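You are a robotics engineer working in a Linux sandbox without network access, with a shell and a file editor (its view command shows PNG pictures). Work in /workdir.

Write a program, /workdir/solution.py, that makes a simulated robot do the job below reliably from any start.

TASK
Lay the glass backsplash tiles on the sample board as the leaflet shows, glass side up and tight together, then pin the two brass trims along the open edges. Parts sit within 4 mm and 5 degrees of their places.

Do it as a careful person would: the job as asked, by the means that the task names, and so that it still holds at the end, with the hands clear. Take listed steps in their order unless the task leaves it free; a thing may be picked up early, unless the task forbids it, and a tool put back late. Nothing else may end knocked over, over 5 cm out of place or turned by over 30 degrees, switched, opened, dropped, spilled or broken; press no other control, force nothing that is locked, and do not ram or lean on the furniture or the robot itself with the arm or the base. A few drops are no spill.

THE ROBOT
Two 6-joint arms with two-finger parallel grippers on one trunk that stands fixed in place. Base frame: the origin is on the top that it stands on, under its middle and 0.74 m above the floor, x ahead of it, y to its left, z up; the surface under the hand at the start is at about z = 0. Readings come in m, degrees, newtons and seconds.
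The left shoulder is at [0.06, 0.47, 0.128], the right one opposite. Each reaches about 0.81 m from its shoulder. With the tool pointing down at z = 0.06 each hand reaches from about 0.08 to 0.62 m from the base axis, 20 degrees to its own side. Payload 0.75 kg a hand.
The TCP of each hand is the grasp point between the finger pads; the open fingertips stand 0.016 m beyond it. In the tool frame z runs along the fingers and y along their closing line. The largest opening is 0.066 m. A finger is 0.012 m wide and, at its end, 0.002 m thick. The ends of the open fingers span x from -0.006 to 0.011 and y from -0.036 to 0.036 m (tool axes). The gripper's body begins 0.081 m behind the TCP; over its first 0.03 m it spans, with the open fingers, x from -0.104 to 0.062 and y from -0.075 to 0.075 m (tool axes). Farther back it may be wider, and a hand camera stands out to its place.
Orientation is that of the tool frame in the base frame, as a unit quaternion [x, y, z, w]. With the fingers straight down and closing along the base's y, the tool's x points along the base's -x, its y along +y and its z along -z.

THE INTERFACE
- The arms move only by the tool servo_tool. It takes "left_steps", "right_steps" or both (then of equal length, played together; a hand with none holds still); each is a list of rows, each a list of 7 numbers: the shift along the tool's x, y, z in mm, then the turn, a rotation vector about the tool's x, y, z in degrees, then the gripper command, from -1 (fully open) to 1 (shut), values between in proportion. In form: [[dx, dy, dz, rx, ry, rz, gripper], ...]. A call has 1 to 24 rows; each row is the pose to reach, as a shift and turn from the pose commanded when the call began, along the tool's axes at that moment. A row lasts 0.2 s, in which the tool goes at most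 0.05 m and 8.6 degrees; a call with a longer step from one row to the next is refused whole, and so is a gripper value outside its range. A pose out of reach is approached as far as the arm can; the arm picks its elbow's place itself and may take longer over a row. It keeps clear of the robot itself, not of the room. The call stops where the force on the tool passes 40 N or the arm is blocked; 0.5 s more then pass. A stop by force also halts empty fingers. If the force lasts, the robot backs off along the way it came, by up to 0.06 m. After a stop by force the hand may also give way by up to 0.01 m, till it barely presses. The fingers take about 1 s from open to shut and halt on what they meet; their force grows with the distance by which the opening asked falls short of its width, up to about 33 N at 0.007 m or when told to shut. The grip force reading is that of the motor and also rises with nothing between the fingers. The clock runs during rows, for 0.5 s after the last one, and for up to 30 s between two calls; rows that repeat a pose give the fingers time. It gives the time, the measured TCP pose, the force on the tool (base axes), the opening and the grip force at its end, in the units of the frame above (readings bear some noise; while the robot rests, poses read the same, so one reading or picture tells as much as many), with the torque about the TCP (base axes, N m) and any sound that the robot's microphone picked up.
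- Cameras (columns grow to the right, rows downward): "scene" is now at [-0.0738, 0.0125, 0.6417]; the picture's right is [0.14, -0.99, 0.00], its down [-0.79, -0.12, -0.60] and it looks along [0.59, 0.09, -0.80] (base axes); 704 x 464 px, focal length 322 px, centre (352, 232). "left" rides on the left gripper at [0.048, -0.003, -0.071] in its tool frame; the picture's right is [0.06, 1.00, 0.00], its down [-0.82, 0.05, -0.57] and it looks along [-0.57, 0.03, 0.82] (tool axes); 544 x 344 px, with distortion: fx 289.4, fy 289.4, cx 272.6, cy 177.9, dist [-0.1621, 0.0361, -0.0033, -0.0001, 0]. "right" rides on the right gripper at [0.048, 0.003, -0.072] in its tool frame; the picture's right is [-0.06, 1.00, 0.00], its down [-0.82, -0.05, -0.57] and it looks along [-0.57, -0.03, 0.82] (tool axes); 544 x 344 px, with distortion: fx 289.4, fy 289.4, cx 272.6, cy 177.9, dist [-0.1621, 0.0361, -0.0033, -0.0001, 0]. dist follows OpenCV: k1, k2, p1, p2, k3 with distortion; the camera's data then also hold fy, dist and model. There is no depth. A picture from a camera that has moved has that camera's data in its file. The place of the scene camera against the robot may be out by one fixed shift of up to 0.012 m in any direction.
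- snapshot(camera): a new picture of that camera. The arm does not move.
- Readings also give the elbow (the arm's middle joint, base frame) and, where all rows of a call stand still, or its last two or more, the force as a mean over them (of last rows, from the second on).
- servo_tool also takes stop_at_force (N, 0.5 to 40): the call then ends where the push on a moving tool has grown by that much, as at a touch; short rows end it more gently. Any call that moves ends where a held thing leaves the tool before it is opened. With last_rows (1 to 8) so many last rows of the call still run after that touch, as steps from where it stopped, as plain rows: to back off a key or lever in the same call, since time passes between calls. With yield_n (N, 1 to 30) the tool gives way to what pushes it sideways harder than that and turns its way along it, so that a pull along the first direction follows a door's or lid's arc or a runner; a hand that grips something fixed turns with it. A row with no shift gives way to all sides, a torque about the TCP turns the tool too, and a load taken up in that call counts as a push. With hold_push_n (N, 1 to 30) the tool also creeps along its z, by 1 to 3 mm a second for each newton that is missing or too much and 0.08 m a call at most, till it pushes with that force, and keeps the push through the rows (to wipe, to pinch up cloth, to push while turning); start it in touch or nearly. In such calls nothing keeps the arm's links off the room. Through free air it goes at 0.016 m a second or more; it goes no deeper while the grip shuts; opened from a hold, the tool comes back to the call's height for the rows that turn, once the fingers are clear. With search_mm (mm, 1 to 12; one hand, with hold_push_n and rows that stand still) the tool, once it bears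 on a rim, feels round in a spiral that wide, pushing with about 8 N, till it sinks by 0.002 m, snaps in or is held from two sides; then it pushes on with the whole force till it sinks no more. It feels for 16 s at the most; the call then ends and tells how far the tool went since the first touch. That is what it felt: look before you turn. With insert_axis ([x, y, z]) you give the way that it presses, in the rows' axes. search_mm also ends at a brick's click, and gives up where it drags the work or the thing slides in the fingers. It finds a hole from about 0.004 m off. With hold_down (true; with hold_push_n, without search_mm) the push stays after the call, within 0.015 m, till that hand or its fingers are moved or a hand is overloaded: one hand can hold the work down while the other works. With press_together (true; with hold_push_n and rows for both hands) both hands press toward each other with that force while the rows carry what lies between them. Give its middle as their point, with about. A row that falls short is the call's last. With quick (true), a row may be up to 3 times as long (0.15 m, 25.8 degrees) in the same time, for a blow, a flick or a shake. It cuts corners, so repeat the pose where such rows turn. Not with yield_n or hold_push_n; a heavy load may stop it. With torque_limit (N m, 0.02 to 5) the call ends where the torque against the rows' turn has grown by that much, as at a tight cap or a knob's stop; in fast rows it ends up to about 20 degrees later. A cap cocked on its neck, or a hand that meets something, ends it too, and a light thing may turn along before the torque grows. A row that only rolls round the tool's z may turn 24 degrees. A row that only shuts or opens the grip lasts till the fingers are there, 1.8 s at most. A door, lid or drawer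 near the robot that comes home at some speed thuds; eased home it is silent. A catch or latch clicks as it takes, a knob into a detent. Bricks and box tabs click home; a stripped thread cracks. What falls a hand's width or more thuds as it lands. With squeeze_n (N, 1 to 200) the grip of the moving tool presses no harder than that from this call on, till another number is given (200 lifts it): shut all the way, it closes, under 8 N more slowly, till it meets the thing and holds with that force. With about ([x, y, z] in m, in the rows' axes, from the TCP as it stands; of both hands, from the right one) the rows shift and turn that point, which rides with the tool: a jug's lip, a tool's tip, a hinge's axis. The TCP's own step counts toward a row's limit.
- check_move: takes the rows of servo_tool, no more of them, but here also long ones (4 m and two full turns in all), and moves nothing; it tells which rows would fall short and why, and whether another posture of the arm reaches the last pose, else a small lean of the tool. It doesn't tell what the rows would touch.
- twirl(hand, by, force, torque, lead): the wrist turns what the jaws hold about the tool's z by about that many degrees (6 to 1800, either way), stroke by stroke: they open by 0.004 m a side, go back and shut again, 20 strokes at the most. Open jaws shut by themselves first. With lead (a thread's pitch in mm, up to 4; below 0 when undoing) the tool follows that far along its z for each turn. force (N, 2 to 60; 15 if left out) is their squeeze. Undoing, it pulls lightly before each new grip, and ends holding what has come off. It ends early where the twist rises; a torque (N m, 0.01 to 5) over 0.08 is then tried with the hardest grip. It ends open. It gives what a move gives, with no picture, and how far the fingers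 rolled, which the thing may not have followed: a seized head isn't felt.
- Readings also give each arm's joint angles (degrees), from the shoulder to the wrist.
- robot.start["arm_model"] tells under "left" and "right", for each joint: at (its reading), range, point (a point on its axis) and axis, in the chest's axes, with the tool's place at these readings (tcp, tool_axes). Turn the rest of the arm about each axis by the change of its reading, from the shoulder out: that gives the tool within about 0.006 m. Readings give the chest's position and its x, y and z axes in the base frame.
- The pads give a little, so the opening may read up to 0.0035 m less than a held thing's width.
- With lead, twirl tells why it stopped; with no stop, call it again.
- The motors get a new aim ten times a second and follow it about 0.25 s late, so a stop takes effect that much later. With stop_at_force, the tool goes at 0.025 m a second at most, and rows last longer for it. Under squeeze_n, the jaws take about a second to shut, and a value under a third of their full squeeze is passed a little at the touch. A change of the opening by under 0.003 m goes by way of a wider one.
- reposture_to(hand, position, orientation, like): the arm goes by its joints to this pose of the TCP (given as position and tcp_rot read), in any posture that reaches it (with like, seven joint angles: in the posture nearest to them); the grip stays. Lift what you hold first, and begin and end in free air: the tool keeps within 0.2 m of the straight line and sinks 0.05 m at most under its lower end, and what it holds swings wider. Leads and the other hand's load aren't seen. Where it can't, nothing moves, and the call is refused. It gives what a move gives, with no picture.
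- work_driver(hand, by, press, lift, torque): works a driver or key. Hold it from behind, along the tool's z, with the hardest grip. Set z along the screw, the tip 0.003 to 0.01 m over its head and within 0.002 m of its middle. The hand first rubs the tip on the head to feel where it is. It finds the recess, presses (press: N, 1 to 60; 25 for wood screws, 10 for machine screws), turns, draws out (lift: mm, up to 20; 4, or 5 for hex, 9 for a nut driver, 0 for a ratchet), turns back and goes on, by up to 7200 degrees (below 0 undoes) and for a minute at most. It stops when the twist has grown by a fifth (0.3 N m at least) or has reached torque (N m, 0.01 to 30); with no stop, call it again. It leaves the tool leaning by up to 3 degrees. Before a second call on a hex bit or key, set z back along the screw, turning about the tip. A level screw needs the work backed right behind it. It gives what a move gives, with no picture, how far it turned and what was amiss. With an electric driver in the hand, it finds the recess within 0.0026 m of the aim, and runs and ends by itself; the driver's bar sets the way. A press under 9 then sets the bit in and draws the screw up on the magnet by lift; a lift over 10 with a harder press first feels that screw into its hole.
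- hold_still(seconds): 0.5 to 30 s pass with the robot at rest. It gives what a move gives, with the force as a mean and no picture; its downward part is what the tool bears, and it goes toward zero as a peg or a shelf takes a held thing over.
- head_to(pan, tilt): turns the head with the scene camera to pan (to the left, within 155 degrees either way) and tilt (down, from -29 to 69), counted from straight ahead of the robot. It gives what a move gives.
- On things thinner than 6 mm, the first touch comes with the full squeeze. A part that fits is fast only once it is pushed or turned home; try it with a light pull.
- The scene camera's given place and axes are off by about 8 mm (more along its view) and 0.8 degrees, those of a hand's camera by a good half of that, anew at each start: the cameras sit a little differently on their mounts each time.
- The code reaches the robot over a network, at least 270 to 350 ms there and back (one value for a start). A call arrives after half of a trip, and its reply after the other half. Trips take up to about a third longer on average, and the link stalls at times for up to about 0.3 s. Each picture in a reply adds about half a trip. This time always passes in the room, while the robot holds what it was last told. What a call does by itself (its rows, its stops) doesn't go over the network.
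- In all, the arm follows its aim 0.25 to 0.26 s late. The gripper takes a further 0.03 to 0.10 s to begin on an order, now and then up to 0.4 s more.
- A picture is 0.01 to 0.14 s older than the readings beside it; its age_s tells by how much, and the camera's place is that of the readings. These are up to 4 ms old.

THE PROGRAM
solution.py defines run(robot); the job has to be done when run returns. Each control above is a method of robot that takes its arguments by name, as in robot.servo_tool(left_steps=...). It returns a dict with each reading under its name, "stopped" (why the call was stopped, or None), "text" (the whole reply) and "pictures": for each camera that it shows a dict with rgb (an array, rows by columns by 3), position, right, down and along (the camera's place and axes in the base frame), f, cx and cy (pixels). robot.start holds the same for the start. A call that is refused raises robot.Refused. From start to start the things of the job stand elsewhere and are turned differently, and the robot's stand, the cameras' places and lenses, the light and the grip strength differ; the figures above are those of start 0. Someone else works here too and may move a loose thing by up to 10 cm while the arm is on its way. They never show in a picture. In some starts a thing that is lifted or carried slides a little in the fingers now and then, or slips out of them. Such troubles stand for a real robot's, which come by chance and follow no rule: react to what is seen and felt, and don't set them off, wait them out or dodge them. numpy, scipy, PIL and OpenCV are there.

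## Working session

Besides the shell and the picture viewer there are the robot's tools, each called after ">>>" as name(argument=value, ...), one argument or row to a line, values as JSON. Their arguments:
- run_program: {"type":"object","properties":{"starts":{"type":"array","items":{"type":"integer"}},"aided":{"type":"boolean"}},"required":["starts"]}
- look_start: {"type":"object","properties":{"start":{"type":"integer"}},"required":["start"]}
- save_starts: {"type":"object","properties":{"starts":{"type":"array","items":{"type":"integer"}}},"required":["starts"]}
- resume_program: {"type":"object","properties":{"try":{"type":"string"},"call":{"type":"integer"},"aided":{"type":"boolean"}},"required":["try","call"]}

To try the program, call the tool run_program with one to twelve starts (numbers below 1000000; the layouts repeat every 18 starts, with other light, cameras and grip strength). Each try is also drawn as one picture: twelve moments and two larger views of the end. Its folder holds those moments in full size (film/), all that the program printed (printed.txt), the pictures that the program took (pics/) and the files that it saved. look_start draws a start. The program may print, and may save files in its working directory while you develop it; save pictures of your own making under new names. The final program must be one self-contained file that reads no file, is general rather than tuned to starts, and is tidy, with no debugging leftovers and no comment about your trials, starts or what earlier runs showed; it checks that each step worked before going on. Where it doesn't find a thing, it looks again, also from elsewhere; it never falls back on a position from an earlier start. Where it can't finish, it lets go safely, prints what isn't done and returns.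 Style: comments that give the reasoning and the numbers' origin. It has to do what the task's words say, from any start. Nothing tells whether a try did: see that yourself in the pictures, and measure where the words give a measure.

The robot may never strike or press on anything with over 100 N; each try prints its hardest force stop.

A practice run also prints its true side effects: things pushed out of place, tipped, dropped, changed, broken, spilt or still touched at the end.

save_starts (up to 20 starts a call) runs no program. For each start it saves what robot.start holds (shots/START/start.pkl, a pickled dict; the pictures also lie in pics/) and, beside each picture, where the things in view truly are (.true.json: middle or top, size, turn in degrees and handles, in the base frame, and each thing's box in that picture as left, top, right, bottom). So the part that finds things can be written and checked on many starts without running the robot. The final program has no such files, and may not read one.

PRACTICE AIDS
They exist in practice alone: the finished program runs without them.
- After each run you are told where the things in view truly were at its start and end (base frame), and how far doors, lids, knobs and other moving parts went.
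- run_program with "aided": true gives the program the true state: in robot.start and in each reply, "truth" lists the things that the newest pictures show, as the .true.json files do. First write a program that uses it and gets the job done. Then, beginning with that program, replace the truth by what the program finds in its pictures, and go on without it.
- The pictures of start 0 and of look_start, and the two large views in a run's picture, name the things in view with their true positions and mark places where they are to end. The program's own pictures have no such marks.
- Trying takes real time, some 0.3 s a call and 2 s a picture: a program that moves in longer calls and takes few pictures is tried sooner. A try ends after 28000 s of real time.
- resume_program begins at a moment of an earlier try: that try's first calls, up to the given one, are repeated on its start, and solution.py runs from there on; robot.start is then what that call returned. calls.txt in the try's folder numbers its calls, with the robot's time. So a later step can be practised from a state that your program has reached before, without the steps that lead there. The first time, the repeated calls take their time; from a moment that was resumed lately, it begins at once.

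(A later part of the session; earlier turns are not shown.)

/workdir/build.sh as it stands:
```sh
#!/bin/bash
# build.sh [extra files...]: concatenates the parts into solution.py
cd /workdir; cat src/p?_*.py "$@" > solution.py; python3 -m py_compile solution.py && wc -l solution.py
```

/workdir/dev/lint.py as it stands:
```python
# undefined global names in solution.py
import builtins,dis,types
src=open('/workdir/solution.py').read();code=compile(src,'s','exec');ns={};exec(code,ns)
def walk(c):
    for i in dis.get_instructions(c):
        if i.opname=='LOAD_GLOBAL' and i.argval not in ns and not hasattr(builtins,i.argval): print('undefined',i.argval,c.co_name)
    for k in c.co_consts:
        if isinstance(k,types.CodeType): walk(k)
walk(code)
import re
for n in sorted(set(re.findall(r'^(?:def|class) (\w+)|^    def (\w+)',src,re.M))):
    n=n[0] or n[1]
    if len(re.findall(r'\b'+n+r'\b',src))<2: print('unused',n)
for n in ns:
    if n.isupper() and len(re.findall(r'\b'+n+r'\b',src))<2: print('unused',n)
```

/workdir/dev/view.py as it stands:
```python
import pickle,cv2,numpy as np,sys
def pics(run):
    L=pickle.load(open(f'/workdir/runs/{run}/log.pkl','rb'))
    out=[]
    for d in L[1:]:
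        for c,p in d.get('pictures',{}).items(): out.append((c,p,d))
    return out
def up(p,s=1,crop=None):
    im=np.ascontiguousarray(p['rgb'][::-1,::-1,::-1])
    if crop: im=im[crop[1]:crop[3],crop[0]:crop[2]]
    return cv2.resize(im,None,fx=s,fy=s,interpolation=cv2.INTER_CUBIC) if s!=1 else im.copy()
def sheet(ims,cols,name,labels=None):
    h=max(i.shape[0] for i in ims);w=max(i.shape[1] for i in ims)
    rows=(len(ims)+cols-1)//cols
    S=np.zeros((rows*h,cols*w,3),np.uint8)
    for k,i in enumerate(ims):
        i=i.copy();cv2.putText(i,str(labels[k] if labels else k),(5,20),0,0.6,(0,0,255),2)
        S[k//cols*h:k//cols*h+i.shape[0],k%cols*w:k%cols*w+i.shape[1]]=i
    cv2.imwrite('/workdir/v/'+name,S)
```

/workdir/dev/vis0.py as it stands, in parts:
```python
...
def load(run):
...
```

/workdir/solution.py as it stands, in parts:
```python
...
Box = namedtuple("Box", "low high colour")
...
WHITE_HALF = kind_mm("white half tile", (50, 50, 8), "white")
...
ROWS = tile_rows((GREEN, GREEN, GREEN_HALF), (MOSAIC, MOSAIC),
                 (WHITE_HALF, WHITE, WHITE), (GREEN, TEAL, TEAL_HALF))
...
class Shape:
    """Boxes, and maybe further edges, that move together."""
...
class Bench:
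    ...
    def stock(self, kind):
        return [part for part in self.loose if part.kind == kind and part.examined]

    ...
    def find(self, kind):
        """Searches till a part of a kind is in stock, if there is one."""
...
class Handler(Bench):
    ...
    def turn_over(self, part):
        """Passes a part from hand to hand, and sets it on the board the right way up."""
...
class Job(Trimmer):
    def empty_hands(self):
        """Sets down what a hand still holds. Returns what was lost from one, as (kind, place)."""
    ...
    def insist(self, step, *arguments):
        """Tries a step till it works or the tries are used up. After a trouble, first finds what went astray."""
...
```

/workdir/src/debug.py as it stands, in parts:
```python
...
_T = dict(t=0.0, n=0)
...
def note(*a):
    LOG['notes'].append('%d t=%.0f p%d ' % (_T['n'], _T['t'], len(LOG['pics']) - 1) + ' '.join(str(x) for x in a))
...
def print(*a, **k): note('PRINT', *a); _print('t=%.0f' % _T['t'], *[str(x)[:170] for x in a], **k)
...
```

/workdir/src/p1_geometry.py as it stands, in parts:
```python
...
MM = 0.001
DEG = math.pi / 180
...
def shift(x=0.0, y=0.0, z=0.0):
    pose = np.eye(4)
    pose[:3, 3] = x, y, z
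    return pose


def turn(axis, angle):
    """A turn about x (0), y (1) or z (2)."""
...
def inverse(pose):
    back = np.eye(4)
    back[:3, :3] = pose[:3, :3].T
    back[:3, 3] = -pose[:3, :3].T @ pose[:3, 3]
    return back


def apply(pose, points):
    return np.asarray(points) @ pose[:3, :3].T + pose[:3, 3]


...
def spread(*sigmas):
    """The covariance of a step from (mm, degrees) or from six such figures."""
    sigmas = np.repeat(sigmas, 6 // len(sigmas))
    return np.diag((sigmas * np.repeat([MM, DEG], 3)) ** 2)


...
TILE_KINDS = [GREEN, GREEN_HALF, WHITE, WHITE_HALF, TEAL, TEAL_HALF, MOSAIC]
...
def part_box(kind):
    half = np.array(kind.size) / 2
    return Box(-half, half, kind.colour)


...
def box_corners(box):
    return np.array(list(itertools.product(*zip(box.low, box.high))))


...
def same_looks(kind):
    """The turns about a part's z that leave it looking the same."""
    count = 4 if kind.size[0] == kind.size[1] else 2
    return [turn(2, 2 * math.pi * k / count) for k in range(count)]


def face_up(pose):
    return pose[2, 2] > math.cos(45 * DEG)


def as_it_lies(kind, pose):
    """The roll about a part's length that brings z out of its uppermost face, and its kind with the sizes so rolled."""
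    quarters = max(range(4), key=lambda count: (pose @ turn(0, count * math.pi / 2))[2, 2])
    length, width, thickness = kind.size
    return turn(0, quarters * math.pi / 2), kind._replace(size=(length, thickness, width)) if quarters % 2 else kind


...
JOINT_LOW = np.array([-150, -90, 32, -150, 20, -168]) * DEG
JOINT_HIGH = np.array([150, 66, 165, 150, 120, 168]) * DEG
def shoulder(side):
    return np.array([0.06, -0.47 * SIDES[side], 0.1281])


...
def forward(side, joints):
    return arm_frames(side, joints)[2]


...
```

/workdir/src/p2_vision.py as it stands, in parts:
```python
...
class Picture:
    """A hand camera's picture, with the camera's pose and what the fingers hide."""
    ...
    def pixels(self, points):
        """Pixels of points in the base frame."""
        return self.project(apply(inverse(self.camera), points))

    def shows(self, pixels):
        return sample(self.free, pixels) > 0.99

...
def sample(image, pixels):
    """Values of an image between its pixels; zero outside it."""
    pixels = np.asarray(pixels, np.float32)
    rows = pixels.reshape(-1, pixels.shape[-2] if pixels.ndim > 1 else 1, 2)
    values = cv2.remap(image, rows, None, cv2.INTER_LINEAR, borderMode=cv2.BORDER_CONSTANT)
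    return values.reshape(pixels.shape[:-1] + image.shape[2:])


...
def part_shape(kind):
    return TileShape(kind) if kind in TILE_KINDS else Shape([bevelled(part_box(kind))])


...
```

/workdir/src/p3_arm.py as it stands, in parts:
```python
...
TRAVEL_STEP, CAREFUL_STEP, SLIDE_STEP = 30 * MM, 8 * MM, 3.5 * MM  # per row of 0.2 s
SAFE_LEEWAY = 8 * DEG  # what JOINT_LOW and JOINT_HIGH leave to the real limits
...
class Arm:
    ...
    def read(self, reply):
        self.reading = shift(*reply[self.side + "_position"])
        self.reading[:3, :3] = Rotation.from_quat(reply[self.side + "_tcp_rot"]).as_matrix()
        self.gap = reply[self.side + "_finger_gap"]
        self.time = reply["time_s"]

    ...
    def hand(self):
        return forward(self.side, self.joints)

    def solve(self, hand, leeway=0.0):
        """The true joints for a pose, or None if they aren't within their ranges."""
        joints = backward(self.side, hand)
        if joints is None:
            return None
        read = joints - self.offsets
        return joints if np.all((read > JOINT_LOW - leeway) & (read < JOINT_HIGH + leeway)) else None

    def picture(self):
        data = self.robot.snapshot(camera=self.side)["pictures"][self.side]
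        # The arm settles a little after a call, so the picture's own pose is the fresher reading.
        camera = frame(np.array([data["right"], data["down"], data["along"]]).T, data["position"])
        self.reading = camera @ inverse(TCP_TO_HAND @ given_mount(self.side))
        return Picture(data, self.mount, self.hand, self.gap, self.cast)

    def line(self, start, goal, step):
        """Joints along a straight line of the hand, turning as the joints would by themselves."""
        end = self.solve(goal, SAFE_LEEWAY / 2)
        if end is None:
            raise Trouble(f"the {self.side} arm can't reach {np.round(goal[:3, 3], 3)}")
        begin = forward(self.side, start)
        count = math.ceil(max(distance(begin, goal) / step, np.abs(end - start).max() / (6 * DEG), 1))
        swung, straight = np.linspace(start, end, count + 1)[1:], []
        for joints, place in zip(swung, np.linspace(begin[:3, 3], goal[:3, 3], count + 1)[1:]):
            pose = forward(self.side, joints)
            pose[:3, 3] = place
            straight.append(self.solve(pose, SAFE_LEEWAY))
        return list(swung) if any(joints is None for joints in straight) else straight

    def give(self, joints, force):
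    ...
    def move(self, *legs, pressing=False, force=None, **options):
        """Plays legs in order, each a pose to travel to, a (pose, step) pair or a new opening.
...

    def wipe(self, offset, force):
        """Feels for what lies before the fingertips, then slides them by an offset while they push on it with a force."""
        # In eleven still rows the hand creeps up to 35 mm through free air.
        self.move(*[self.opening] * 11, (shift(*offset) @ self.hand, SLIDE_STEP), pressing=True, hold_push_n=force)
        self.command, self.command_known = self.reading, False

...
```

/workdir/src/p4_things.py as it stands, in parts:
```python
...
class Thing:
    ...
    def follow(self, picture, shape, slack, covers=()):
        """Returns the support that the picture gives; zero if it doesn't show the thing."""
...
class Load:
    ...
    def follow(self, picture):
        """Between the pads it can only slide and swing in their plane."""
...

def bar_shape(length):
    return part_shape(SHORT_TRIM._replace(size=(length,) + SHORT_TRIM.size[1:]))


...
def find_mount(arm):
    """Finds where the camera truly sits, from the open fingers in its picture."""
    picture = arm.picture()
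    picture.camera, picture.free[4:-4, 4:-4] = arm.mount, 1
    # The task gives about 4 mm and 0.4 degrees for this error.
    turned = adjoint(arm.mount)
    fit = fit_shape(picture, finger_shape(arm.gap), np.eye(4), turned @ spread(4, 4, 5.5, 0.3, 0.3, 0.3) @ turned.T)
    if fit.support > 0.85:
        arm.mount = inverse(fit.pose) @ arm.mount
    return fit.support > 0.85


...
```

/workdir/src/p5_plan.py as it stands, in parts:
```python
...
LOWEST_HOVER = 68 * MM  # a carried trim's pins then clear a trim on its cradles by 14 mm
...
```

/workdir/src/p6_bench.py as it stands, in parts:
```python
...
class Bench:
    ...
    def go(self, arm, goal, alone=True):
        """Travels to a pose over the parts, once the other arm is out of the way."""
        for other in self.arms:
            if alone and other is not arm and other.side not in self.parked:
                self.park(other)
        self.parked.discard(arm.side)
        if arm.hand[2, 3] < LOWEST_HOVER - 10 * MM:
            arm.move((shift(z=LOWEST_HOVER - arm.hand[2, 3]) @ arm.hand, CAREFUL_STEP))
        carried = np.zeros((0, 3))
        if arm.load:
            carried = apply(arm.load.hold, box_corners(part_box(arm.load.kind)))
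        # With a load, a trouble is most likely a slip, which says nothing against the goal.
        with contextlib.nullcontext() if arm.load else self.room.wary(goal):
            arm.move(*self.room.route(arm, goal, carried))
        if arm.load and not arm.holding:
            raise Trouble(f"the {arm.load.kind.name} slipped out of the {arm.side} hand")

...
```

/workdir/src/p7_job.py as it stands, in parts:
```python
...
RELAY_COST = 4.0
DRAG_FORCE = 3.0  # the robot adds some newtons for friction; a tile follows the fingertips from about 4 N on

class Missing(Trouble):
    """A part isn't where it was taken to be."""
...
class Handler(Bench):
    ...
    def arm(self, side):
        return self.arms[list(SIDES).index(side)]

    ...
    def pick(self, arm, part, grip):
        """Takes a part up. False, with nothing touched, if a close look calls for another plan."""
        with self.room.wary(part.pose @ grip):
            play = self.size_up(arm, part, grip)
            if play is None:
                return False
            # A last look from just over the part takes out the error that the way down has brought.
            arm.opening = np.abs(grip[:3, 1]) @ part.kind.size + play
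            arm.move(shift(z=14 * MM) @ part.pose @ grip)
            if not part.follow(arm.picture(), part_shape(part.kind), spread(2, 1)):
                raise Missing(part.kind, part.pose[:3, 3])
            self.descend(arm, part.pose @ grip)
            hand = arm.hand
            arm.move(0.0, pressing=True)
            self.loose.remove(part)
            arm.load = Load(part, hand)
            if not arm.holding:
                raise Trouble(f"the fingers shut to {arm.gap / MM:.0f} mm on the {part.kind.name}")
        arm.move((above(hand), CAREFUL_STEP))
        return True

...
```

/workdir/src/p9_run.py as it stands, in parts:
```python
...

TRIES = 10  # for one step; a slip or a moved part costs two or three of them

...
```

```bash
cd /workdir; export OMP_NUM_THREADS=1; python3 - <<'E'
import re
p='src/p3_arm.py'; s=open(p).read()
s=s.replace("""        return list(swung) if any(joints is None for joints in straight) else straight
""","""        if any(joints is None for joints in straight):
            return list(swung)
        # Near full stretch a short step of the hand is a long one for the joints, and would overshoot.
        return [joints for a, b in zip([start] + straight, straight)
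                for joints in np.linspace(a, b, 2 + int(np.abs(b - a).max() / (8 * DEG)))[1:]]
""")
s=s.replace("""    def wipe(self, offset, force):""","""    def rise(self, height):
        \"\"\"Lifts the hand straight up to a height. At the end of its range the arm swings up from the shoulder instead.\"\"\"
        goal = shift(z=height - self.hand[2, 3]) @ self.hand
        if self.solve(goal, SAFE_LEEWAY / 2) is None:
            joints = np.clip(self.joints - self.offsets, JOINT_LOW, JOINT_HIGH) + self.offsets
            joints[1] -= (height - forward(self.side, joints)[2, 3]) / math.dist(goal[:2, 3], shoulder(self.side)[:2])
            goal = forward(self.side, joints)
        self.move((goal, CAREFUL_STEP))

    def wipe(self, offset, force):""")
open(p,'w').write(s)
p='src/p6_bench.py'; s=open(p).read()
s=s.replace("arm.move((shift(z=LOWEST_HOVER - arm.hand[2, 3]) @ arm.hand, CAREFUL_STEP))","arm.rise(LOWEST_HOVER)")
open(p,'w').write(s)
E
grep -n "above(" src/p7_job.py src/p8_trim.py | grep "move"; cat src/p8_trim.py
cat > /tmp/b.py <<'E'
exec(open('/workdir/dev/t.py').read())
out=[]
for r in sorted(glob.glob('/workdir/runs/02[2-9]*')+glob.glob('/workdir/runs/03*')):
    if not os.path.exists(r+'/log.pkl'): continue
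    L=pickle.load(open(r+'/log.pkl','rb'))
    F={}
    for f in L['fits']: F.setdefault(f['pic'],[]).append(f)
    for i,p in enumerate(L['pics']):
        if 'pick' not in p['where'] or not p.get('truth') or i not in F: continue
        f=max(F[i][:2],key=lambda f:f['fit'][2]); pose=f['fit'][0]
        T=[t for t in p['truth'] if 'tile' in t['name'] and 'tray' not in t['name'] and math.dist(t['centre'][:2],pose[:2,3])<0.02]
        if not T: continue
        t=T[0]
        if 'white' in t['name'] or t.get('tilt',0)>130:
            out.append(dict(run=r[14:],i=i,p=p,pose=pose,name=t['name'],tilt=t.get('tilt',0),z=t['centre'][2],sup=f['fit'][2],where=p['where']))
pickle.dump(out,open('/tmp/white.pkl','wb'))
print(len(out))
for o in out:
    if o['tilt']>100: print(o['run'],o['i'],o['name'],o['tilt'],o['pose'][2,2],o['where'][-20:])
print(sum(abs(o['z']-.026)>.001 or o['tilt']>1 for o in out))
E
timeout 400 python3 /tmp/b.py; grep -h "look_for" runs/03[15]*/notes.txt runs/025*/notes.txt | grep -E "TRUE.*tilt 1[0-9][0-9]" | cut -c1-160;  grep -h " DROP " runs/03[15]*/notes.txt runs/025*/notes.txt | wc -l
```

```text
src/p7_job.py:98:        arm.move((above(arm.hand), CAREFUL_STEP))
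src/p7_job.py:152:        arm.move((above(hand), CAREFUL_STEP))
src/p7_job.py:227:        arm.move(opening, (above(hand), CAREFUL_STEP))
src/p7_job.py:301:        arm.move((at(hand, 6 * MM), SLIDE_STEP), (above(at(hand, 6 * MM)), CAREFUL_STEP))
src/p8_trim.py:96:        arm.move(slot.kind.size[1] + FINGER_PLAYS[1], (above(at(along, 0)), CAREFUL_STEP))
src/p8_trim.py:136:        arm.move((above(hand), CAREFUL_STEP))
# ---------------------------------------------------------------------------
# Pinning the trims
# ---------------------------------------------------------------------------

# In a trim's slot, x points to its stop and y to the tiles. It is stood on its pins short of both.
STAND_OFF = np.array([-12 * MM, -4.5 * MM, PIN_LENGTH])
# Fingers this far apart, with their tips this high over the board, keep a
# standing trim upright within 5 degrees, let it fall freely, and clear the tiles.
CAGE_GAP, CAGE_HEIGHT = 12.7 * MM, 11 * MM
# Sweeps across the holes: how far the hand goes to the side and how hard it ends pushing (N).
SWEEPS = [(2.5 * MM, 2.0), (-2 * MM, -1.2), (2.5 * MM, 3.0), (-1 * MM, -0.5)]
LIGHT_SQUEEZE, FULL_SQUEEZE, PRESS_FORCE = 3, 200, 6.0
CREEP_STEP = 1.2 * MM
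PIN_SIGN = 37  # grey levels; pins give 45 or more, a patterned ground up to 30
SEATED = 3 * MM


class Trimmer(Tiler):

    def views_across(self, pose, height, leans):
        """Vantages on a trim from the side, from where both of its ends show."""
        for skew in (0, 15, 35):
            yield from self.views(pose[:3, 3], height, heading(pose) + np.array([90 - skew, 90 + skew, skew - 90, -skew - 90]) * DEG, leans)

    def examine(self, glimpse):
        """Finds out which trim was glimpsed, just where it lies, and which way its pins point."""
        if glimpse.kind not in TRIM_KINDS:
            return super().examine(glimpse)
        self.loose.remove(glimpse)
        pose, best = level(glimpse.pose), None
        for attempt in range(4):
            views = list(itertools.islice(self.views_across(pose, 0.135 + 0.01 * attempt, (0, 15, -15)), 2))
            if not views or (best and best[0].support > 0.92):
                break
            picture = self.look(*views[attempt % len(views)])
            middle, length, ended = trace_bar(picture, pose)
            if length < 0.1:
                if attempt > 0:
                    break
                continue
            measured = ended and measure_trim(picture, middle, length)
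            if not measured and glimpse.astray:
                # One that has fallen may lie too aslant to be traced, but then its kind is known.
                fit = refit(picture, part_shape(glimpse.kind), glimpse.pose, spread(4, 3), spread(12, 6), least=SURE_SUPPORT)
                measured = fit and looks(picture, glimpse.kind, fit.pose).whole and (glimpse.kind, fit)
            if measured and not self.is_fixed(picture, measured[0], measured[1].pose):
                kind, fit = measured
                middle = fit.pose
                if best is None or fit.support > best[0].support:
                    best = fit, kind, picture
            pose = level(middle)
        if best:
            fit, kind, picture = best
            signs = pin_signs(picture, kind, fit.pose)
            roll = turn(0, (signs.argmax() + 1) * math.pi / 2 * (signs.max() > PIN_SIGN))
            part = Part(kind, fit.pose @ roll, spread(3, 1.5), picture.hand, (True, 2.0), glimpse.astray)
            part.examined = True
            self.loose = [other for other in self.loose if not other.overlaps(part) and not (other.kind == kind and other.examined)] + [part]

    def insert(self, slot):
        """Gets a trim's pins into their holes, which leave less play (0.6 mm) than the hand's error.

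        Standing on its pins, the trim is slid against its stop, which sets it lengthwise.
        Then loose fingers sweep it sideways, and its own weight drops each pin in as it passes.
        """
        arm, place = self.fetch(slot.kind, slot.place)
        grip = inverse(slot.place) @ place
        standing = slot.place @ shift(*STAND_OFF) @ grip
        self.hover(arm, standing)
        self.lower(arm, standing)
        grip = grip @ inverse(arm.load.hold)
        grip[2, 3] = CAGE_HEIGHT - slot.kind.size[2] / 2 + TIP_HALF_WIDTH * abs(grip[2, 0])
        part = self.release(arm)

        def at(x, y):
            return self.board.pose @ slot.place @ shift(x, y) @ grip

        def cage(x, y, **options):
            arm.move(CAGE_GAP, (at(x, y), SLIDE_STEP), **options)
            arm.reach(at(x, y), 1.5 * MM)

        cage(*STAND_OFF[:2])
        # The lightly shut fingers slip along the trim once it has met its stop.
        along = 6 * MM
        try:
            arm.move(0.0, (at(along, STAND_OFF[1]), SLIDE_STEP), pressing=True, squeeze_n=LIGHT_SQUEEZE)
        finally:
            arm.move(CAGE_GAP, pressing=True, squeeze_n=FULL_SQUEEZE)
        self.follow_board(arm, arm.picture())
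        cage(along, STAND_OFF[1])
        for aside, force in SWEEPS:
            # Drifting on toward the stop keeps the trim against it.
            along += 2 * MM
            arm.move((at(along, aside), CREEP_STEP), force=(self.board.pose @ slot.place)[:3, 1] * force)
        arm.move((at(along, 0), CREEP_STEP))
        arm.move(slot.kind.size[1] + FINGER_PLAYS[1], (above(at(along, 0)), CAREFUL_STEP))
        self.loose.remove(part)
        self.laid.append(slot)

    def seat_errors(self, slot):
        """How far the worse end of a trim lies from its place, by each view that shows it there with its pins down.

        In a slanting view from the side, an end that stands 9 mm high looks far out of line.
        """
        others, ends = [other for other in self.laid if other is not slot], pin_feet(slot.kind) * (1, 0, 0)
        for attempt in range(2):
            for arm, hand in itertools.islice(self.views_across(self.board.pose @ slot.place, 0.12, (15, 28)), 2):
                picture = self.look(arm, hand)
                if self.board.follow(picture, board_shape(others), BOARD_SLACK, self.covers() + [(slot_box(slot), self.board.pose)]):
                    place = self.board.pose @ slot.place
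                    fit = refit(picture, laid_shape(slot, others), place, spread(1, 1, 1, 2, 0.4, 0.4), spread(3, 3, 5, 2, 3, 2))
                    if fit and pin_signs(picture, slot.kind, fit.pose)[1] < PIN_SIGN:
                        yield np.linalg.norm(apply(fit.pose, ends) - apply(place, ends), axis=1).max()
            if attempt == 0:
                self.locate_board()

    def is_seated(self, slot, within):
        """Glare can shift the edges of brass, so a trim that looks just out of place gets a second look."""
        for error in itertools.islice(self.seat_errors(slot), 2):
            if not within <= error < 1.5 * within:
                return error < within
        return False

    def press(self, slot):
        """Presses a trim home with the shut fingertips."""
        tops = [slot.place @ turned @ shift(z=GRIP_DEPTH) @ grip_pose(slot.kind, lean) for turned in same_looks(slot.kind) for lean in LEANS]
        ways = self.room.ranked([Way(3 * top[2, 0] ** 2 + self.effort(arm, self.board.pose @ top), arm, [self.board.pose @ top], top)
                                 for arm in self.arms for top in tops], 1)
        if not ways:
            raise Trouble(f"no hand reaches the {slot.kind.name}")
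        _, arm, _, top = ways[0]
        self.approach(arm, top)
        hand = self.board.pose @ top
        arm.move(2 * MM, shift(z=12 * MM) @ hand)
        arm.move((hand, SLIDE_STEP), force=np.array([0, 0, -PRESS_FORCE]))
        arm.move((above(hand), CAREFUL_STEP))

    def pin(self, slot):
        if self.is_open(slot):
            self.insert(slot)
        # A trim that still stands on its pins would topple under the press, so look first.
        if self.is_seated(slot, 1.5 * SEATED):
            self.press(slot)
            if self.is_seated(slot, SEATED):
                return
        self.laid = [other for other in self.laid if other is not slot]
        self.loose.append(Part(slot.kind, self.board.pose @ slot.place, spread(5, 3), astray=True))
        raise Trouble(f"the {slot.kind.name} doesn't sit in its holes")


305
025_start2 76 green half tile 180 0.9999219495871935 pick>size_up>look
025_start2 77 green half tile 180 0.9994989277683313 pick
030_start0 11 green half tile 180 -0.9999347532958882 er>pick>size_up>look
030_start0 12 green half tile 180 -0.9999844225945592 fetch>turn_over>pick
035_start22 121 white half tile 180 0.9992927310629708 ch>pick>size_up>look
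035_start22 122 white half tile 180 0.9991507672682876 >lay_tile>fetch>pick
035_start22 141 white half tile 180 0.9987272152931288 ch>pick>size_up>look
035_start22 142 white half tile 180 0.998585138212722 >lay_tile>fetch>pick
035_start22 161 white half tile 180 -0.9999769500390961 er>pick>size_up>look
035_start22 162 white half tile 180 -0.9999997809823671 fetch>turn_over>pick
035_start22 232 teal half tile 170 -0.9892009211825765 er>pick>size_up>look
035_start22 233 teal half tile 170 -0.9881234840640986 fetch>turn_over>pick
035_start6 99 white half tile 180 0.9981912604046691 ch>pick>size_up>look
035_start6 100 white half tile 180 0.9989336450768446 ch>pick>size_up>look
035_start6 101 white half tile 180 0.9990973930303656 >lay_tile>fetch>pick
79
147 t=411 p50 look_for green half tile [333.  89.  64.] -> [400. 229.  -1.] tilt 179  TRUE [401. 226.   4.] tilt 180
320 t=868 p99 look_for white half tile [357. 208.  65.] -> [331. 240.  16.] tilt 2  TRUE [328. 238.   4.] tilt 180
361 t=999 p113 look_for white half tile [427. 100.  25.] -> [421.  98.  34.] tilt 3  TRUE [423.  98.  24.] tilt 180
381 t=1076 p120 look_for white half tile [425.  99.  32.] -> [426.  99.  38.] tilt 3  TRUE [423.  98.  24.] tilt 180
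402 t=1168 p127 look_for white half tile [409.  98.  33.] -> [408.  97.  22.] tilt 180  TRUE [405.  95.  24.] tilt 180
279 t=745 p89 look_for blue mosaic strip [286. -71.  65.] -> [ 343. -147.   17.] tilt 165  TRUE [ 343. -143.   20.] tilt 163
333 t=822 p98 look_for blue mosaic strip [383. -24. 133.] -> [406.   4.  21.] tilt 178  TRUE [402.   7.  24.] tilt 180
735 t=1586 p179 look_for short brass trim [301.  -2.  72.] -> [275. -48.  25.] tilt 11 ? TRUE [297. -47.  12.] tilt 180
747 t=1612 p183 look_for short brass trim [299. -54.   6.] -> [296. -56.   7.] tilt 16  TRUE [296. -57.  12.] tilt 179
371 t=909 p120 look_for white half tile [299. 164.  64.] -> [302. 292.  10.] tilt 2  TRUE [312. 296.   4.] tilt 180
413 t=1009 p134 look_for white half tile [314. 169.  24.] -> [312. 164.  25.] tilt 179  TRUE [321. 165.  24.] tilt 180
428 t=1065 p140 look_for white half tile [311. 157.  25.] -> [312. 154.  36.] tilt 3  TRUE [319. 152.  24.] tilt 180
470 t=1181 p154 look_for white half tile [314. 169.  24.] -> [312. 160.  25.] tilt 179  TRUE [320. 162.  24.] tilt 180
485 t=1241 p160 look_for white half tile [294. 163.  25.] -> [294. 161.  25.] tilt 179  TRUE [300. 163.  24.] tilt 180
859 t=1952 p231 look_for teal half tile [308. 410.  69.] -> [387. 449.  23.] tilt 172  TRUE [392. 450.  22.] tilt 170
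328 t=753 p98 look_for white half tile [286. 100.  63.] -> [299. 257.  17.] tilt 6  TRUE [298. 267.   4.] tilt 180
295
```

```bash
cd /workdir; export OMP_NUM_THREADS=1; cat > /tmp/c.py <<'E'
exec(open('/workdir/dev/t.py').read())
O=pickle.load(open('/tmp/white.pkl','rb'))
K={k.name:k for k in TILE_KINDS}
def pic(o):
    p=o['p'];d=dict(p['data']);d['rgb']=cv2.imdecode(d['rgb'],1);return Picture(d,p['mount'],p['hand'],p['gap'],p.get('cast'))
down=[o for o in O if o['tilt']>130 and o['where'].endswith('pick')]
up=[o for o in O if o['tilt']<45 and o['where'].endswith('pick') and (abs(o['z']-.026)>.001 or o['tilt']>1)]
ims=[];labs=[]
for o in down+up[:35]:
    P=pic(o);k=K[o['name']];c=P.pixels(apply(o['pose'],box_corners(part_box(k))));lo=c.min(0)-12;hi=c.max(0)+12;m=(lo+hi)/2;s=max(hi-lo)
    M=np.array([[-s/260,0,m[0]+s/2],[0,-s/260,m[1]+s/2]]);im=cv2.warpAffine(np.ascontiguousarray(P.data['rgb'][...,::-1]),M,(260,260),flags=cv2.WARP_INVERSE_MAP|cv2.INTER_CUBIC)
    ims.append(im);labs.append('%s %d t%d'%(o['run'].replace('start',''),o['i'],o['tilt']))
sheet(ims,7,'a.png',labs)
E
timeout 200 python3 /tmp/c.py
```

```text
(no output)
```

View /workdir/v/a.png

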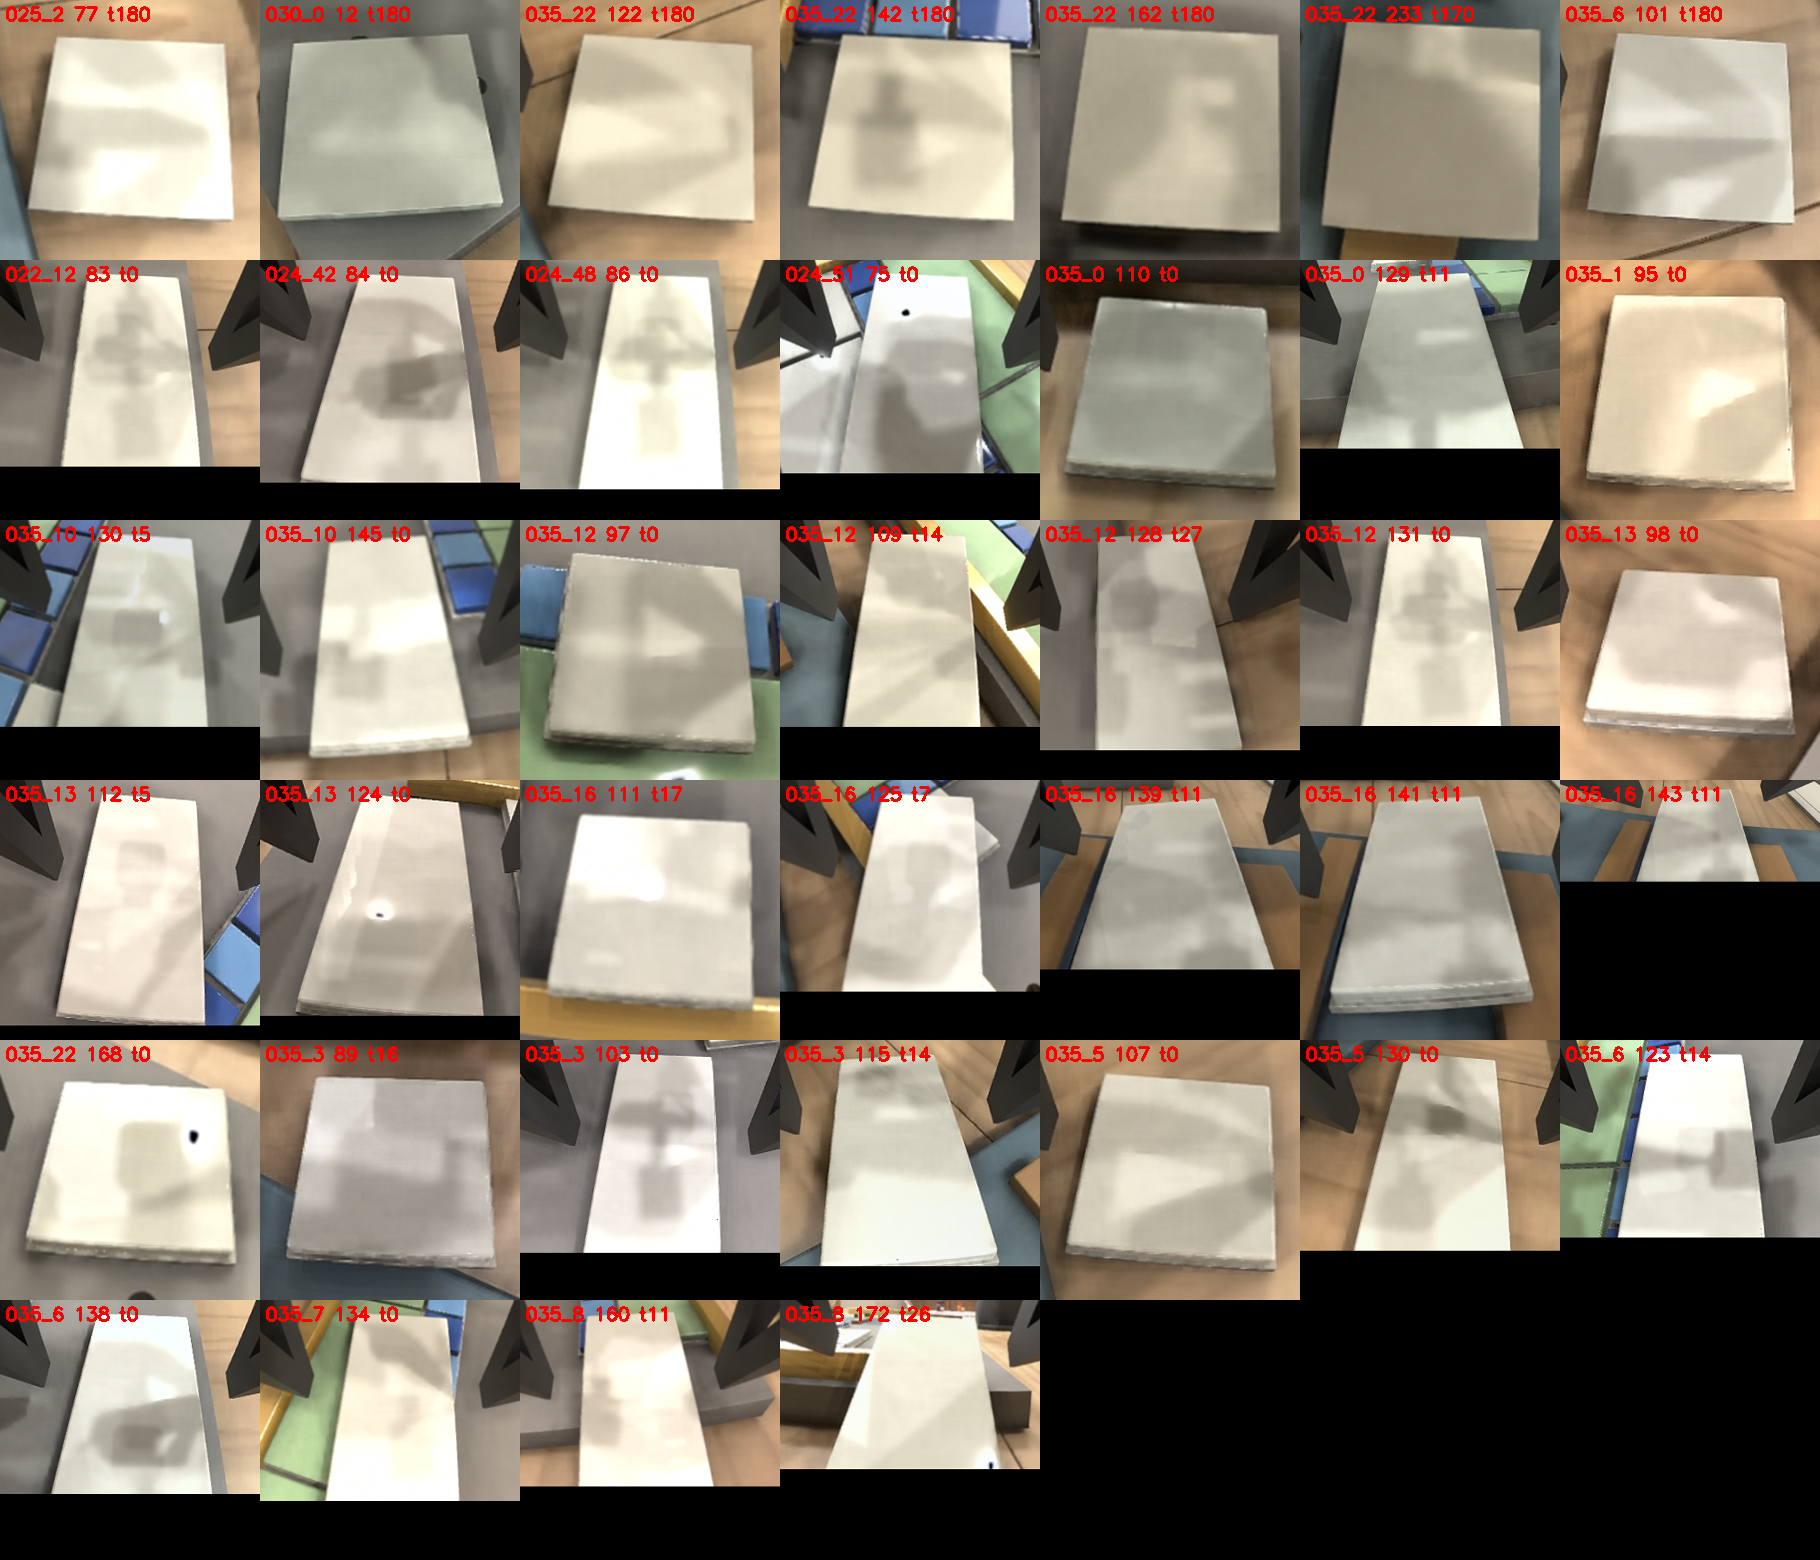

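```bash
cd /workdir; export OMP_NUM_THREADS=1; cat > /tmp/d.py <<'E'
exec(open('/workdir/dev/t.py').read())
O=pickle.load(open('/tmp/white.pkl','rb'))
K={k.name:k for k in TILE_KINDS}
def pic(o):
    p=o['p'];d=dict(p['data']);d['rgb']=cv2.imdecode(d['rgb'],1);return Picture(d,p['mount'],p['hand'],p['gap'],p.get('cast'))
def feat(P,kind,pose):
    pose=pose@as_it_lies(kind,pose)[0]
    l,w,t=kind.size
    pose=max((pose@T for T in same_looks(kind)),key=lambda q:apply(inverse(q),P.camera[:3,3])[0])
    eye=apply(inverse(pose),P.camera[:3,3])-(l/2,0,t/2)
    xs=np.arange(-6,6.01,.25)*MM
    pts=np.array([[(l/2+x,y,t/2) for y in np.linspace(-.35,.35,50)*w] for x in xs])
    px=P.pixels(apply(pose,pts))
    if not P.shows(px).all(): return None
    v=np.log(sample(P.rgb,px)+5)
    g=np.median(np.linalg.norm(v[2:]-v[:-2],axis=2),1);k=g.argmax();d=np.abs(np.arange(len(g))-k)*.25
    sec=g[(d>=1.5)&(d<=4)].max()
    inner=g[(d>=1.5)&(d<=4)&(np.arange(len(g))<k)].max(initial=0)
    c=np.median(np.linalg.norm(v[4:]+v[:-4]-2*v[2:-2],axis=2),1);dc=np.abs(np.arange(len(c))+1-k)*.25
    return eye[0]/eye[2],g[k],sec,inner,c[(dc>=1.75)&(dc<=4)].max(),xs[k+1]*1e3,g
R=[]
for o in O:
    if not o['where'].endswith('pick'): continue
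    f=feat(pic(o),K[o['name']],o['pose'])
    if f: R.append((o,f))
for o,f in sorted(R,key=lambda r:r[1][2])[:60]:
    print('%-12s %3d %-15s tilt %3d z%2.0f slope %.2f main %.2f sec %.3f inner %.3f curv %.3f at %.1f'%(o['run'],o['i'],o['name'],o['tilt'],o['z']*1e3,*f[:6]))
print(len(R))
for o,f in R:
    if o['tilt']>100: print(o['run'],o['i'],np.round(f[:6],3))
E
timeout 200 python3 /tmp/d.py
```

```text
024_start9    59 white half tile tilt   0 z26 slope -0.19 main 0.41 sec 0.034 inner 0.011 curv 0.015 at -1.8
035_start22  142 white half tile tilt 180 z24 slope 0.22 main 0.75 sec 0.044 inner 0.013 curv 0.016 at -0.5
025_start2    77 green half tile tilt 180 z 4 slope 0.22 main 0.60 sec 0.068 inner 0.007 curv 0.022 at -0.8
030_start0    12 green half tile tilt 180 z24 slope 0.33 main 0.65 sec 0.075 inner 0.035 curv 0.039 at 1.2
035_start6   101 white half tile tilt 180 z 4 slope 0.15 main 0.84 sec 0.094 inner 0.009 curv 0.045 at -0.8
035_start22  122 white half tile tilt 180 z 4 slope 0.23 main 0.77 sec 0.094 inner 0.010 curv 0.029 at -0.5
024_start51   59 white half tile tilt   0 z26 slope 0.50 main 0.76 sec 0.122 inner 0.121 curv 0.152 at 0.8
024_start38   60 white half tile tilt   0 z26 slope 0.12 main 0.56 sec 0.130 inner 0.130 curv 0.090 at -1.0
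035_start10  145 white tile      tilt   0 z24 slope 0.30 main 0.49 sec 0.138 inner 0.138 curv 0.098 at -0.2
022_start4    78 white half tile tilt   0 z26 slope 0.17 main 0.62 sec 0.183 inner 0.183 curv 0.139 at -0.8
035_start22  115 white half tile tilt   0 z26 slope 0.22 main 0.52 sec 0.195 inner 0.195 curv 0.132 at 1.5
025_start1    84 white half tile tilt   0 z26 slope 0.12 main 0.61 sec 0.201 inner 0.201 curv 0.164 at -1.0
035_start16  104 white half tile tilt   0 z26 slope 0.27 main 0.43 sec 0.201 inner 0.201 curv 0.125 at 2.0
022_start16   69 white half tile tilt   0 z26 slope 0.21 main 0.44 sec 0.202 inner 0.202 curv 0.130 at 1.2
022_start1    80 white half tile tilt   0 z26 slope 0.14 main 0.58 sec 0.203 inner 0.203 curv 0.176 at -1.0
024_start48   71 white half tile tilt   0 z26 slope 0.20 main 0.42 sec 0.209 inner 0.209 curv 0.132 at -0.5
022_start11   71 white half tile tilt   0 z26 slope 0.15 main 0.55 sec 0.212 inner 0.212 curv 0.168 at -0.8
035_start8   146 white half tile tilt   0 z26 slope 0.16 main 0.53 sec 0.213 inner 0.213 curv 0.140 at -0.8
022_start8    62 white half tile tilt   0 z26 slope 0.15 main 0.53 sec 0.218 inner 0.218 curv 0.141 at -0.8
024_start37   68 white half tile tilt   0 z26 slope 0.17 main 0.68 sec 0.220 inner 0.220 curv 0.200 at -0.8
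024_start14   69 white half tile tilt   0 z26 slope 0.15 main 0.50 sec 0.227 inner 0.227 curv 0.155 at -0.8
035_start3    82 white half tile tilt   0 z26 slope 0.19 main 0.57 sec 0.229 inner 0.229 curv 0.151 at 1.2
024_start53   80 white half tile tilt   0 z26 slope 0.19 main 0.55 sec 0.249 inner 0.249 curv 0.174 at 1.2
035_start6    93 white half tile tilt   0 z26 slope 0.15 main 0.54 sec 0.258 inner 0.258 curv 0.168 at 1.0
025_start12   54 white half tile tilt   0 z26 slope 0.14 main 0.58 sec 0.264 inner 0.264 curv 0.228 at -0.8
024_start42   69 white half tile tilt   0 z26 slope 0.29 main 0.54 sec 0.264 inner 0.264 curv 0.224 at 2.0
024_start52   67 white half tile tilt   0 z26 slope 0.12 main 0.51 sec 0.266 inner 0.266 curv 0.162 at -1.0
024_start49   57 white half tile tilt   0 z26 slope 0.01 main 0.53 sec 0.270 inner 0.270 curv 0.189 at -1.5
035_start22  162 white half tile tilt 180 z24 slope 0.08 main 1.65 sec 0.273 inner 0.015 curv 0.137 at 0.2
035_start1    88 white half tile tilt   0 z26 slope 0.17 main 0.69 sec 0.273 inner 0.273 curv 0.298 at -0.8
022_start14  101 white half tile tilt   0 z26 slope 0.14 main 0.48 sec 0.278 inner 0.278 curv 0.194 at 0.8
035_start7   121 white half tile tilt   0 z26 slope 0.17 main 0.47 sec 0.280 inner 0.280 curv 0.202 at -0.8
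025_start5    98 white half tile tilt   0 z26 slope 0.20 main 0.61 sec 0.280 inner 0.280 curv 0.207 at 1.2
035_start12   97 white half tile tilt   0 z32 slope 0.19 main 0.43 sec 0.282 inner 0.218 curv 0.252 at 0.2
022_start14   97 white half tile tilt   0 z26 slope 0.14 main 0.52 sec 0.283 inner 0.283 curv 0.186 at 0.8
022_start12   70 white half tile tilt   0 z26 slope 0.14 main 0.62 sec 0.284 inner 0.284 curv 0.219 at -1.0
035_start16  141 white tile      tilt  11 z23 slope 0.58 main 1.08 sec 0.294 inner 0.294 curv 0.466 at 1.2
035_start16  111 white half tile tilt  17 z31 slope 0.20 main 0.34 sec 0.303 inner 0.303 curv 0.103 at 1.2
035_start12   90 white half tile tilt   0 z26 slope 0.17 main 0.57 sec 0.304 inner 0.304 curv 0.249 at -0.8
025_start0    60 white half tile tilt   0 z26 slope 0.30 main 0.53 sec 0.305 inner 0.305 curv 0.256 at 0.0
035_start13   91 white half tile tilt   0 z26 slope 0.15 main 0.60 sec 0.320 inner 0.320 curv 0.230 at 0.8
035_start5   100 white half tile tilt   0 z26 slope 0.19 main 0.54 sec 0.330 inner 0.330 curv 0.384 at -0.8
022_start5    67 white half tile tilt   0 z26 slope 0.17 main 0.54 sec 0.336 inner 0.336 curv 0.390 at -0.8
035_start0   103 white half tile tilt   0 z26 slope 0.27 main 0.54 sec 0.348 inner 0.348 curv 0.308 at 0.0
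035_start13   98 white half tile tilt   0 z 4 slope 0.66 main 0.48 sec 0.369 inner 0.369 curv 0.265 at 5.0
035_start1    95 white half tile tilt   0 z 4 slope 0.13 main 0.42 sec 0.375 inner 0.020 curv 0.383 at -1.0
035_start5   107 white half tile tilt   0 z 4 slope 0.21 main 0.40 sec 0.377 inner 0.377 curv 0.238 at 1.0
035_start3    89 white half tile tilt  16 z13 slope 0.21 main 0.69 sec 0.378 inner 0.378 curv 0.198 at 1.5
035_start0   110 white half tile tilt   0 z 4 slope 0.31 main 0.52 sec 0.479 inner 0.479 curv 0.284 at 2.3
035_start22  168 white half tile tilt   0 z24 slope 0.38 main 0.57 sec 0.534 inner 0.534 curv 0.450 at 2.8
50
025_start2 77 [ 0.22  0.6   0.07  0.01  0.02 -0.75]
030_start0 12 [0.33 0.65 0.07 0.04 0.04 1.25]
035_start22 122 [ 0.23  0.77  0.09  0.01  0.03 -0.5 ]
035_start22 142 [ 0.22  0.75  0.04  0.01  0.02 -0.5 ]
035_start22 162 [0.08 1.65 0.27 0.01 0.14 0.25]
035_start6 101 [ 0.15  0.84  0.09  0.01  0.04 -0.75]
```

```bash
cd /workdir; export OMP_NUM_THREADS=1; python3 - <<'E'
p='src/p4_things.py'; s=open(p).read()
s=s.replace('''def bar_shape(length):''','''def rim_sign(picture, kind, pose):
    """How clearly a ledge shows inside a tile's nearest edge, as it does with the glass up; infinite if the view can't tell.

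    It is the largest change of the colours (log) over half a millimetre, 1.5 to 4 mm inside the outline.
    """
    length, width, thickness = kind.size
    edge = max((pose @ turned @ shift(length / 2, 0, thickness / 2) for turned in same_looks(kind)),
               key=lambda edge: (inverse(edge) @ picture.camera)[0, 3])
    outside, _, height = (inverse(edge) @ picture.camera)[:3, 3]
    pixels = picture.pixels(apply(edge, [[(x, y, 0) for y in np.linspace(-0.35, 0.35) * width] for x in np.arange(-24, 25) * MM / 4]))
    colours = sample(picture.rgb, pixels)
    logs = np.log(colours + 5)
    steps = np.median(np.linalg.norm(logs[2:] - logs[:-2], axis=2), 1)
    outline = np.flatnonzero(steps >= 0.8 * steps.max())[-1]
    if outside < 0.1 * height or not picture.shows(pixels).all() or np.median(colours[:16]) > 248 or outline < 16:
        return math.inf
    return steps[outline - 16:outline - 5].max()


def bar_shape(length):''')
open(p,'w').write(s)
E
cat > /tmp/d.py <<'E'
exec(open('/workdir/dev/t.py').read())
O=pickle.load(open('/tmp/white.pkl','rb'))
K={k.name:k for k in TILE_KINDS}
def pic(o):
    p=o['p'];d=dict(p['data']);d['rgb']=cv2.imdecode(d['rgb'],1);return Picture(d,p['mount'],p['hand'],p['gap'],p.get('cast'))
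R={}
for o in O:
    k=K[o['name']];f=rim_sign(pic(o),k,o['pose']@as_it_lies(k,o['pose'])[0])
    R.setdefault((o['where'].endswith('pick'),o['tilt']>100,'half' in o['name']),[]).append(f)
for k in sorted(R):
    v=np.sort(R[k]);print('close %s down %s half %s'%k,len(v),'no verdict',np.isinf(v).sum(),np.round(v[np.isfinite(v)][:14],3).tolist())
E
timeout 200 python3 /tmp/d.py
```

```text
close False down False half False 103 no verdict 103 []
close False down False half True 43 no verdict 27 [0.025, 0.038, 0.121, 0.165, 0.181, 0.182, 0.216, 0.259, 0.267, 0.268, 0.287, 0.316, 0.342, 0.362]
close False down True half True 8 no verdict 5 [0.005, 0.013, 0.021]
close True down False half False 102 no verdict 100 [0.138, 0.294]
close True down False half True 42 no verdict 6 [0.121, 0.13, 0.183, 0.201, 0.201, 0.203, 0.209, 0.212, 0.213, 0.218, 0.22, 0.227, 0.229, 0.258]
close True down True half True 7 no verdict 3 [0.009, 0.01, 0.013, 0.035]
```

```bash
cd /workdir; export OMP_NUM_THREADS=1; python3 - <<'E'
p='src/p7_job.py'; s=open(p).read()
s=s.replace('''            if not part.follow(arm.picture(), part_shape(part.kind), spread(2, 1)):
                raise Missing(part.kind, part.pose[:3, 3])
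''','''            picture = arm.picture()
            if not part.follow(picture, part_shape(part.kind), spread(2, 1)):
                raise Missing(part.kind, part.pose[:3, 3])
            # White glass and a backing differ only by their rims, and only from this close.
            if part.astray and part.kind.colour == "white" and face_up(part.pose) and rim_sign(picture, part.kind, part.pose) < RIM_SIGN:
                part.pose, part.covariance = part.pose @ turn(0, math.pi), spread(4, 2)
                return False
''')
s=s.replace('''DRAG_FORCE = 3.0''','''RIM_SIGN = 0.06  # glass up gives 0.12 or more, glass down up to 0.035
DRAG_FORCE = 3.0''')
open(p,'w').write(s)
p='src/p9_run.py'; s=open(p).read()
s=s.replace("TRIES = 10 ","TRIES = 14 ")
open(p,'w').write(s)
E
cat dev/x_rec.py; cat dev/x_teal.py
```

```text
# stages hard cases on a state resumed after the survey
MAX_CALLS, MAX_CPU = 420, 500
def _take(self, kind):
    self.find(kind); part = self.stock(kind)[0]
    G = grips(self.room, self.arms, part.kind, part.pose, obstacles=self.obstacles(part)); g = min(G, key=lambda g: G[g][0]); part.pose = G[g][1]
    arm = self.arm(g.side); self.pick(arm, part, grip_pose(part.kind, g.lean, g.along)); return arm
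def _drop_at(self, arm, spots):
    ways = self.room.ranked([Way(0, arm, [self.board.pose @ s @ t @ inverse(arm.load.hold)], s @ t) for s in spots for t in same_looks(GREEN)], 1)
    self.hover(arm, ways[0].detail); goal = self.board.pose @ ways[0].detail @ inverse(arm.load.hold)
    arm.move((goal, CAREFUL_STEP)); arm.reach(goal, MM); kind = arm.load.kind
    arm.move(arm.load.width + 6 * MM); arm.move((above(goal), CAREFUL_STEP)); arm.load = None
    note('DROPPED', kind.name); self.look_for(kind, goal[:3, 3])
def _flip(self, kind):
    global part_shape
    self.find(kind); part = self.stock(kind)[0]; part.pose = part.pose @ turn(0, math.pi); real = part_shape
    def mirrored(k):
        return Shape([Box(b.low * (1, 1, 0) - b.high * (0, 0, 1), b.high * (1, 1, 0) - b.low * (0, 0, 1), b.colour) for b in real(k).backed.boxes])
    part_shape = mirrored
    try: self.turn_over(part)
    finally: part_shape = real
    part = self.loose.pop(); note('FLIPPED'); self.look_for(kind, part.pose[:3, 3])
def _work(self):
    for kind, slot in ((GREEN_HALF, ROWS[0][2]), (MOSAIC, ROWS[1][0])):
        _flip(self, kind)
        self.insist(self.fetch, kind, slot.place)
        self.empty_hands()
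Job.work = _work
Job.finish = lambda self: None
# only fetches the teal tile (the one nearest the left arm's foot)
MAX_CALLS, MAX_CPU = 700, 400
_ranked0 = Room.ranked
def _ranked(self, options, wanted):
    r = _ranked0(self, options, wanted)
    if wanted == 4: note('ranked', len(r), [(round(w.cost, 1), w.arm.side[0], round(w.detail[0].lean / DEG), round(w.detail[0].along * 1e3), np.round(w.hands[0][:3, 3] * 1e3)) for w in r[:4]])
    return r
_ranked.__name__ = '_ranked'; Room.ranked = _ranked
def _work(self):
    self.insist(self.calibrate); self.insist(self.survey)
    self.insist(self.fetch, TEAL, ROWS[3][1].place)
    self.empty_hands()
Job.work = _work
Job.finish = lambda self: None
```

```bash
cd /workdir; export OMP_NUM_THREADS=1; cat > dev/x_white.py <<'E'
# puts the white half tile on its face, takes it for face up, and lets fetch find out
MAX_CALLS, MAX_CPU = 420, 500
def _flip(self, kind):
    global part_shape
    self.find(kind); part = self.stock(kind)[0]; part.pose = part.pose @ turn(0, math.pi); real = part_shape
    def mirrored(k):
        return Shape([Box(b.low * (1, 1, 0) - b.high * (0, 0, 1), b.high * (1, 1, 0) - b.low * (0, 0, 1), b.colour) for b in real(k).backed.boxes])
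    part_shape = mirrored
    try: self.turn_over(part)
    finally: part_shape = real
    note('FLIPPED', [(t['name'], t['tilt']) for t in _T['truth'] if t['name'] == kind.name])
_rim0 = rim_sign
def rim_sign(*a):
    r = _rim0(*a); print('rim %.3f' % r, [t['tilt'] for t in _T['truth'] if t['name'] == a[1].name]); return r
def _work(self):
    self.insist(self.calibrate); self.insist(self.survey)
    _flip(self, WHITE_HALF)
    self.insist(self.fetch, WHITE_HALF, ROWS[2][0].place)
    self.empty_hands()
    print('end', [t['tilt'] for t in _T['truth'] if t['name'] == WHITE_HALF.name])
Job.work = _work
Job.finish = lambda self: None
E
./build.sh; python3 dev/lint.py; cp solution.py old/solution_036.py; ./build.sh src/debug.py dev/x_white.py
```

```text
2490 solution.py
2665 solution.py
```

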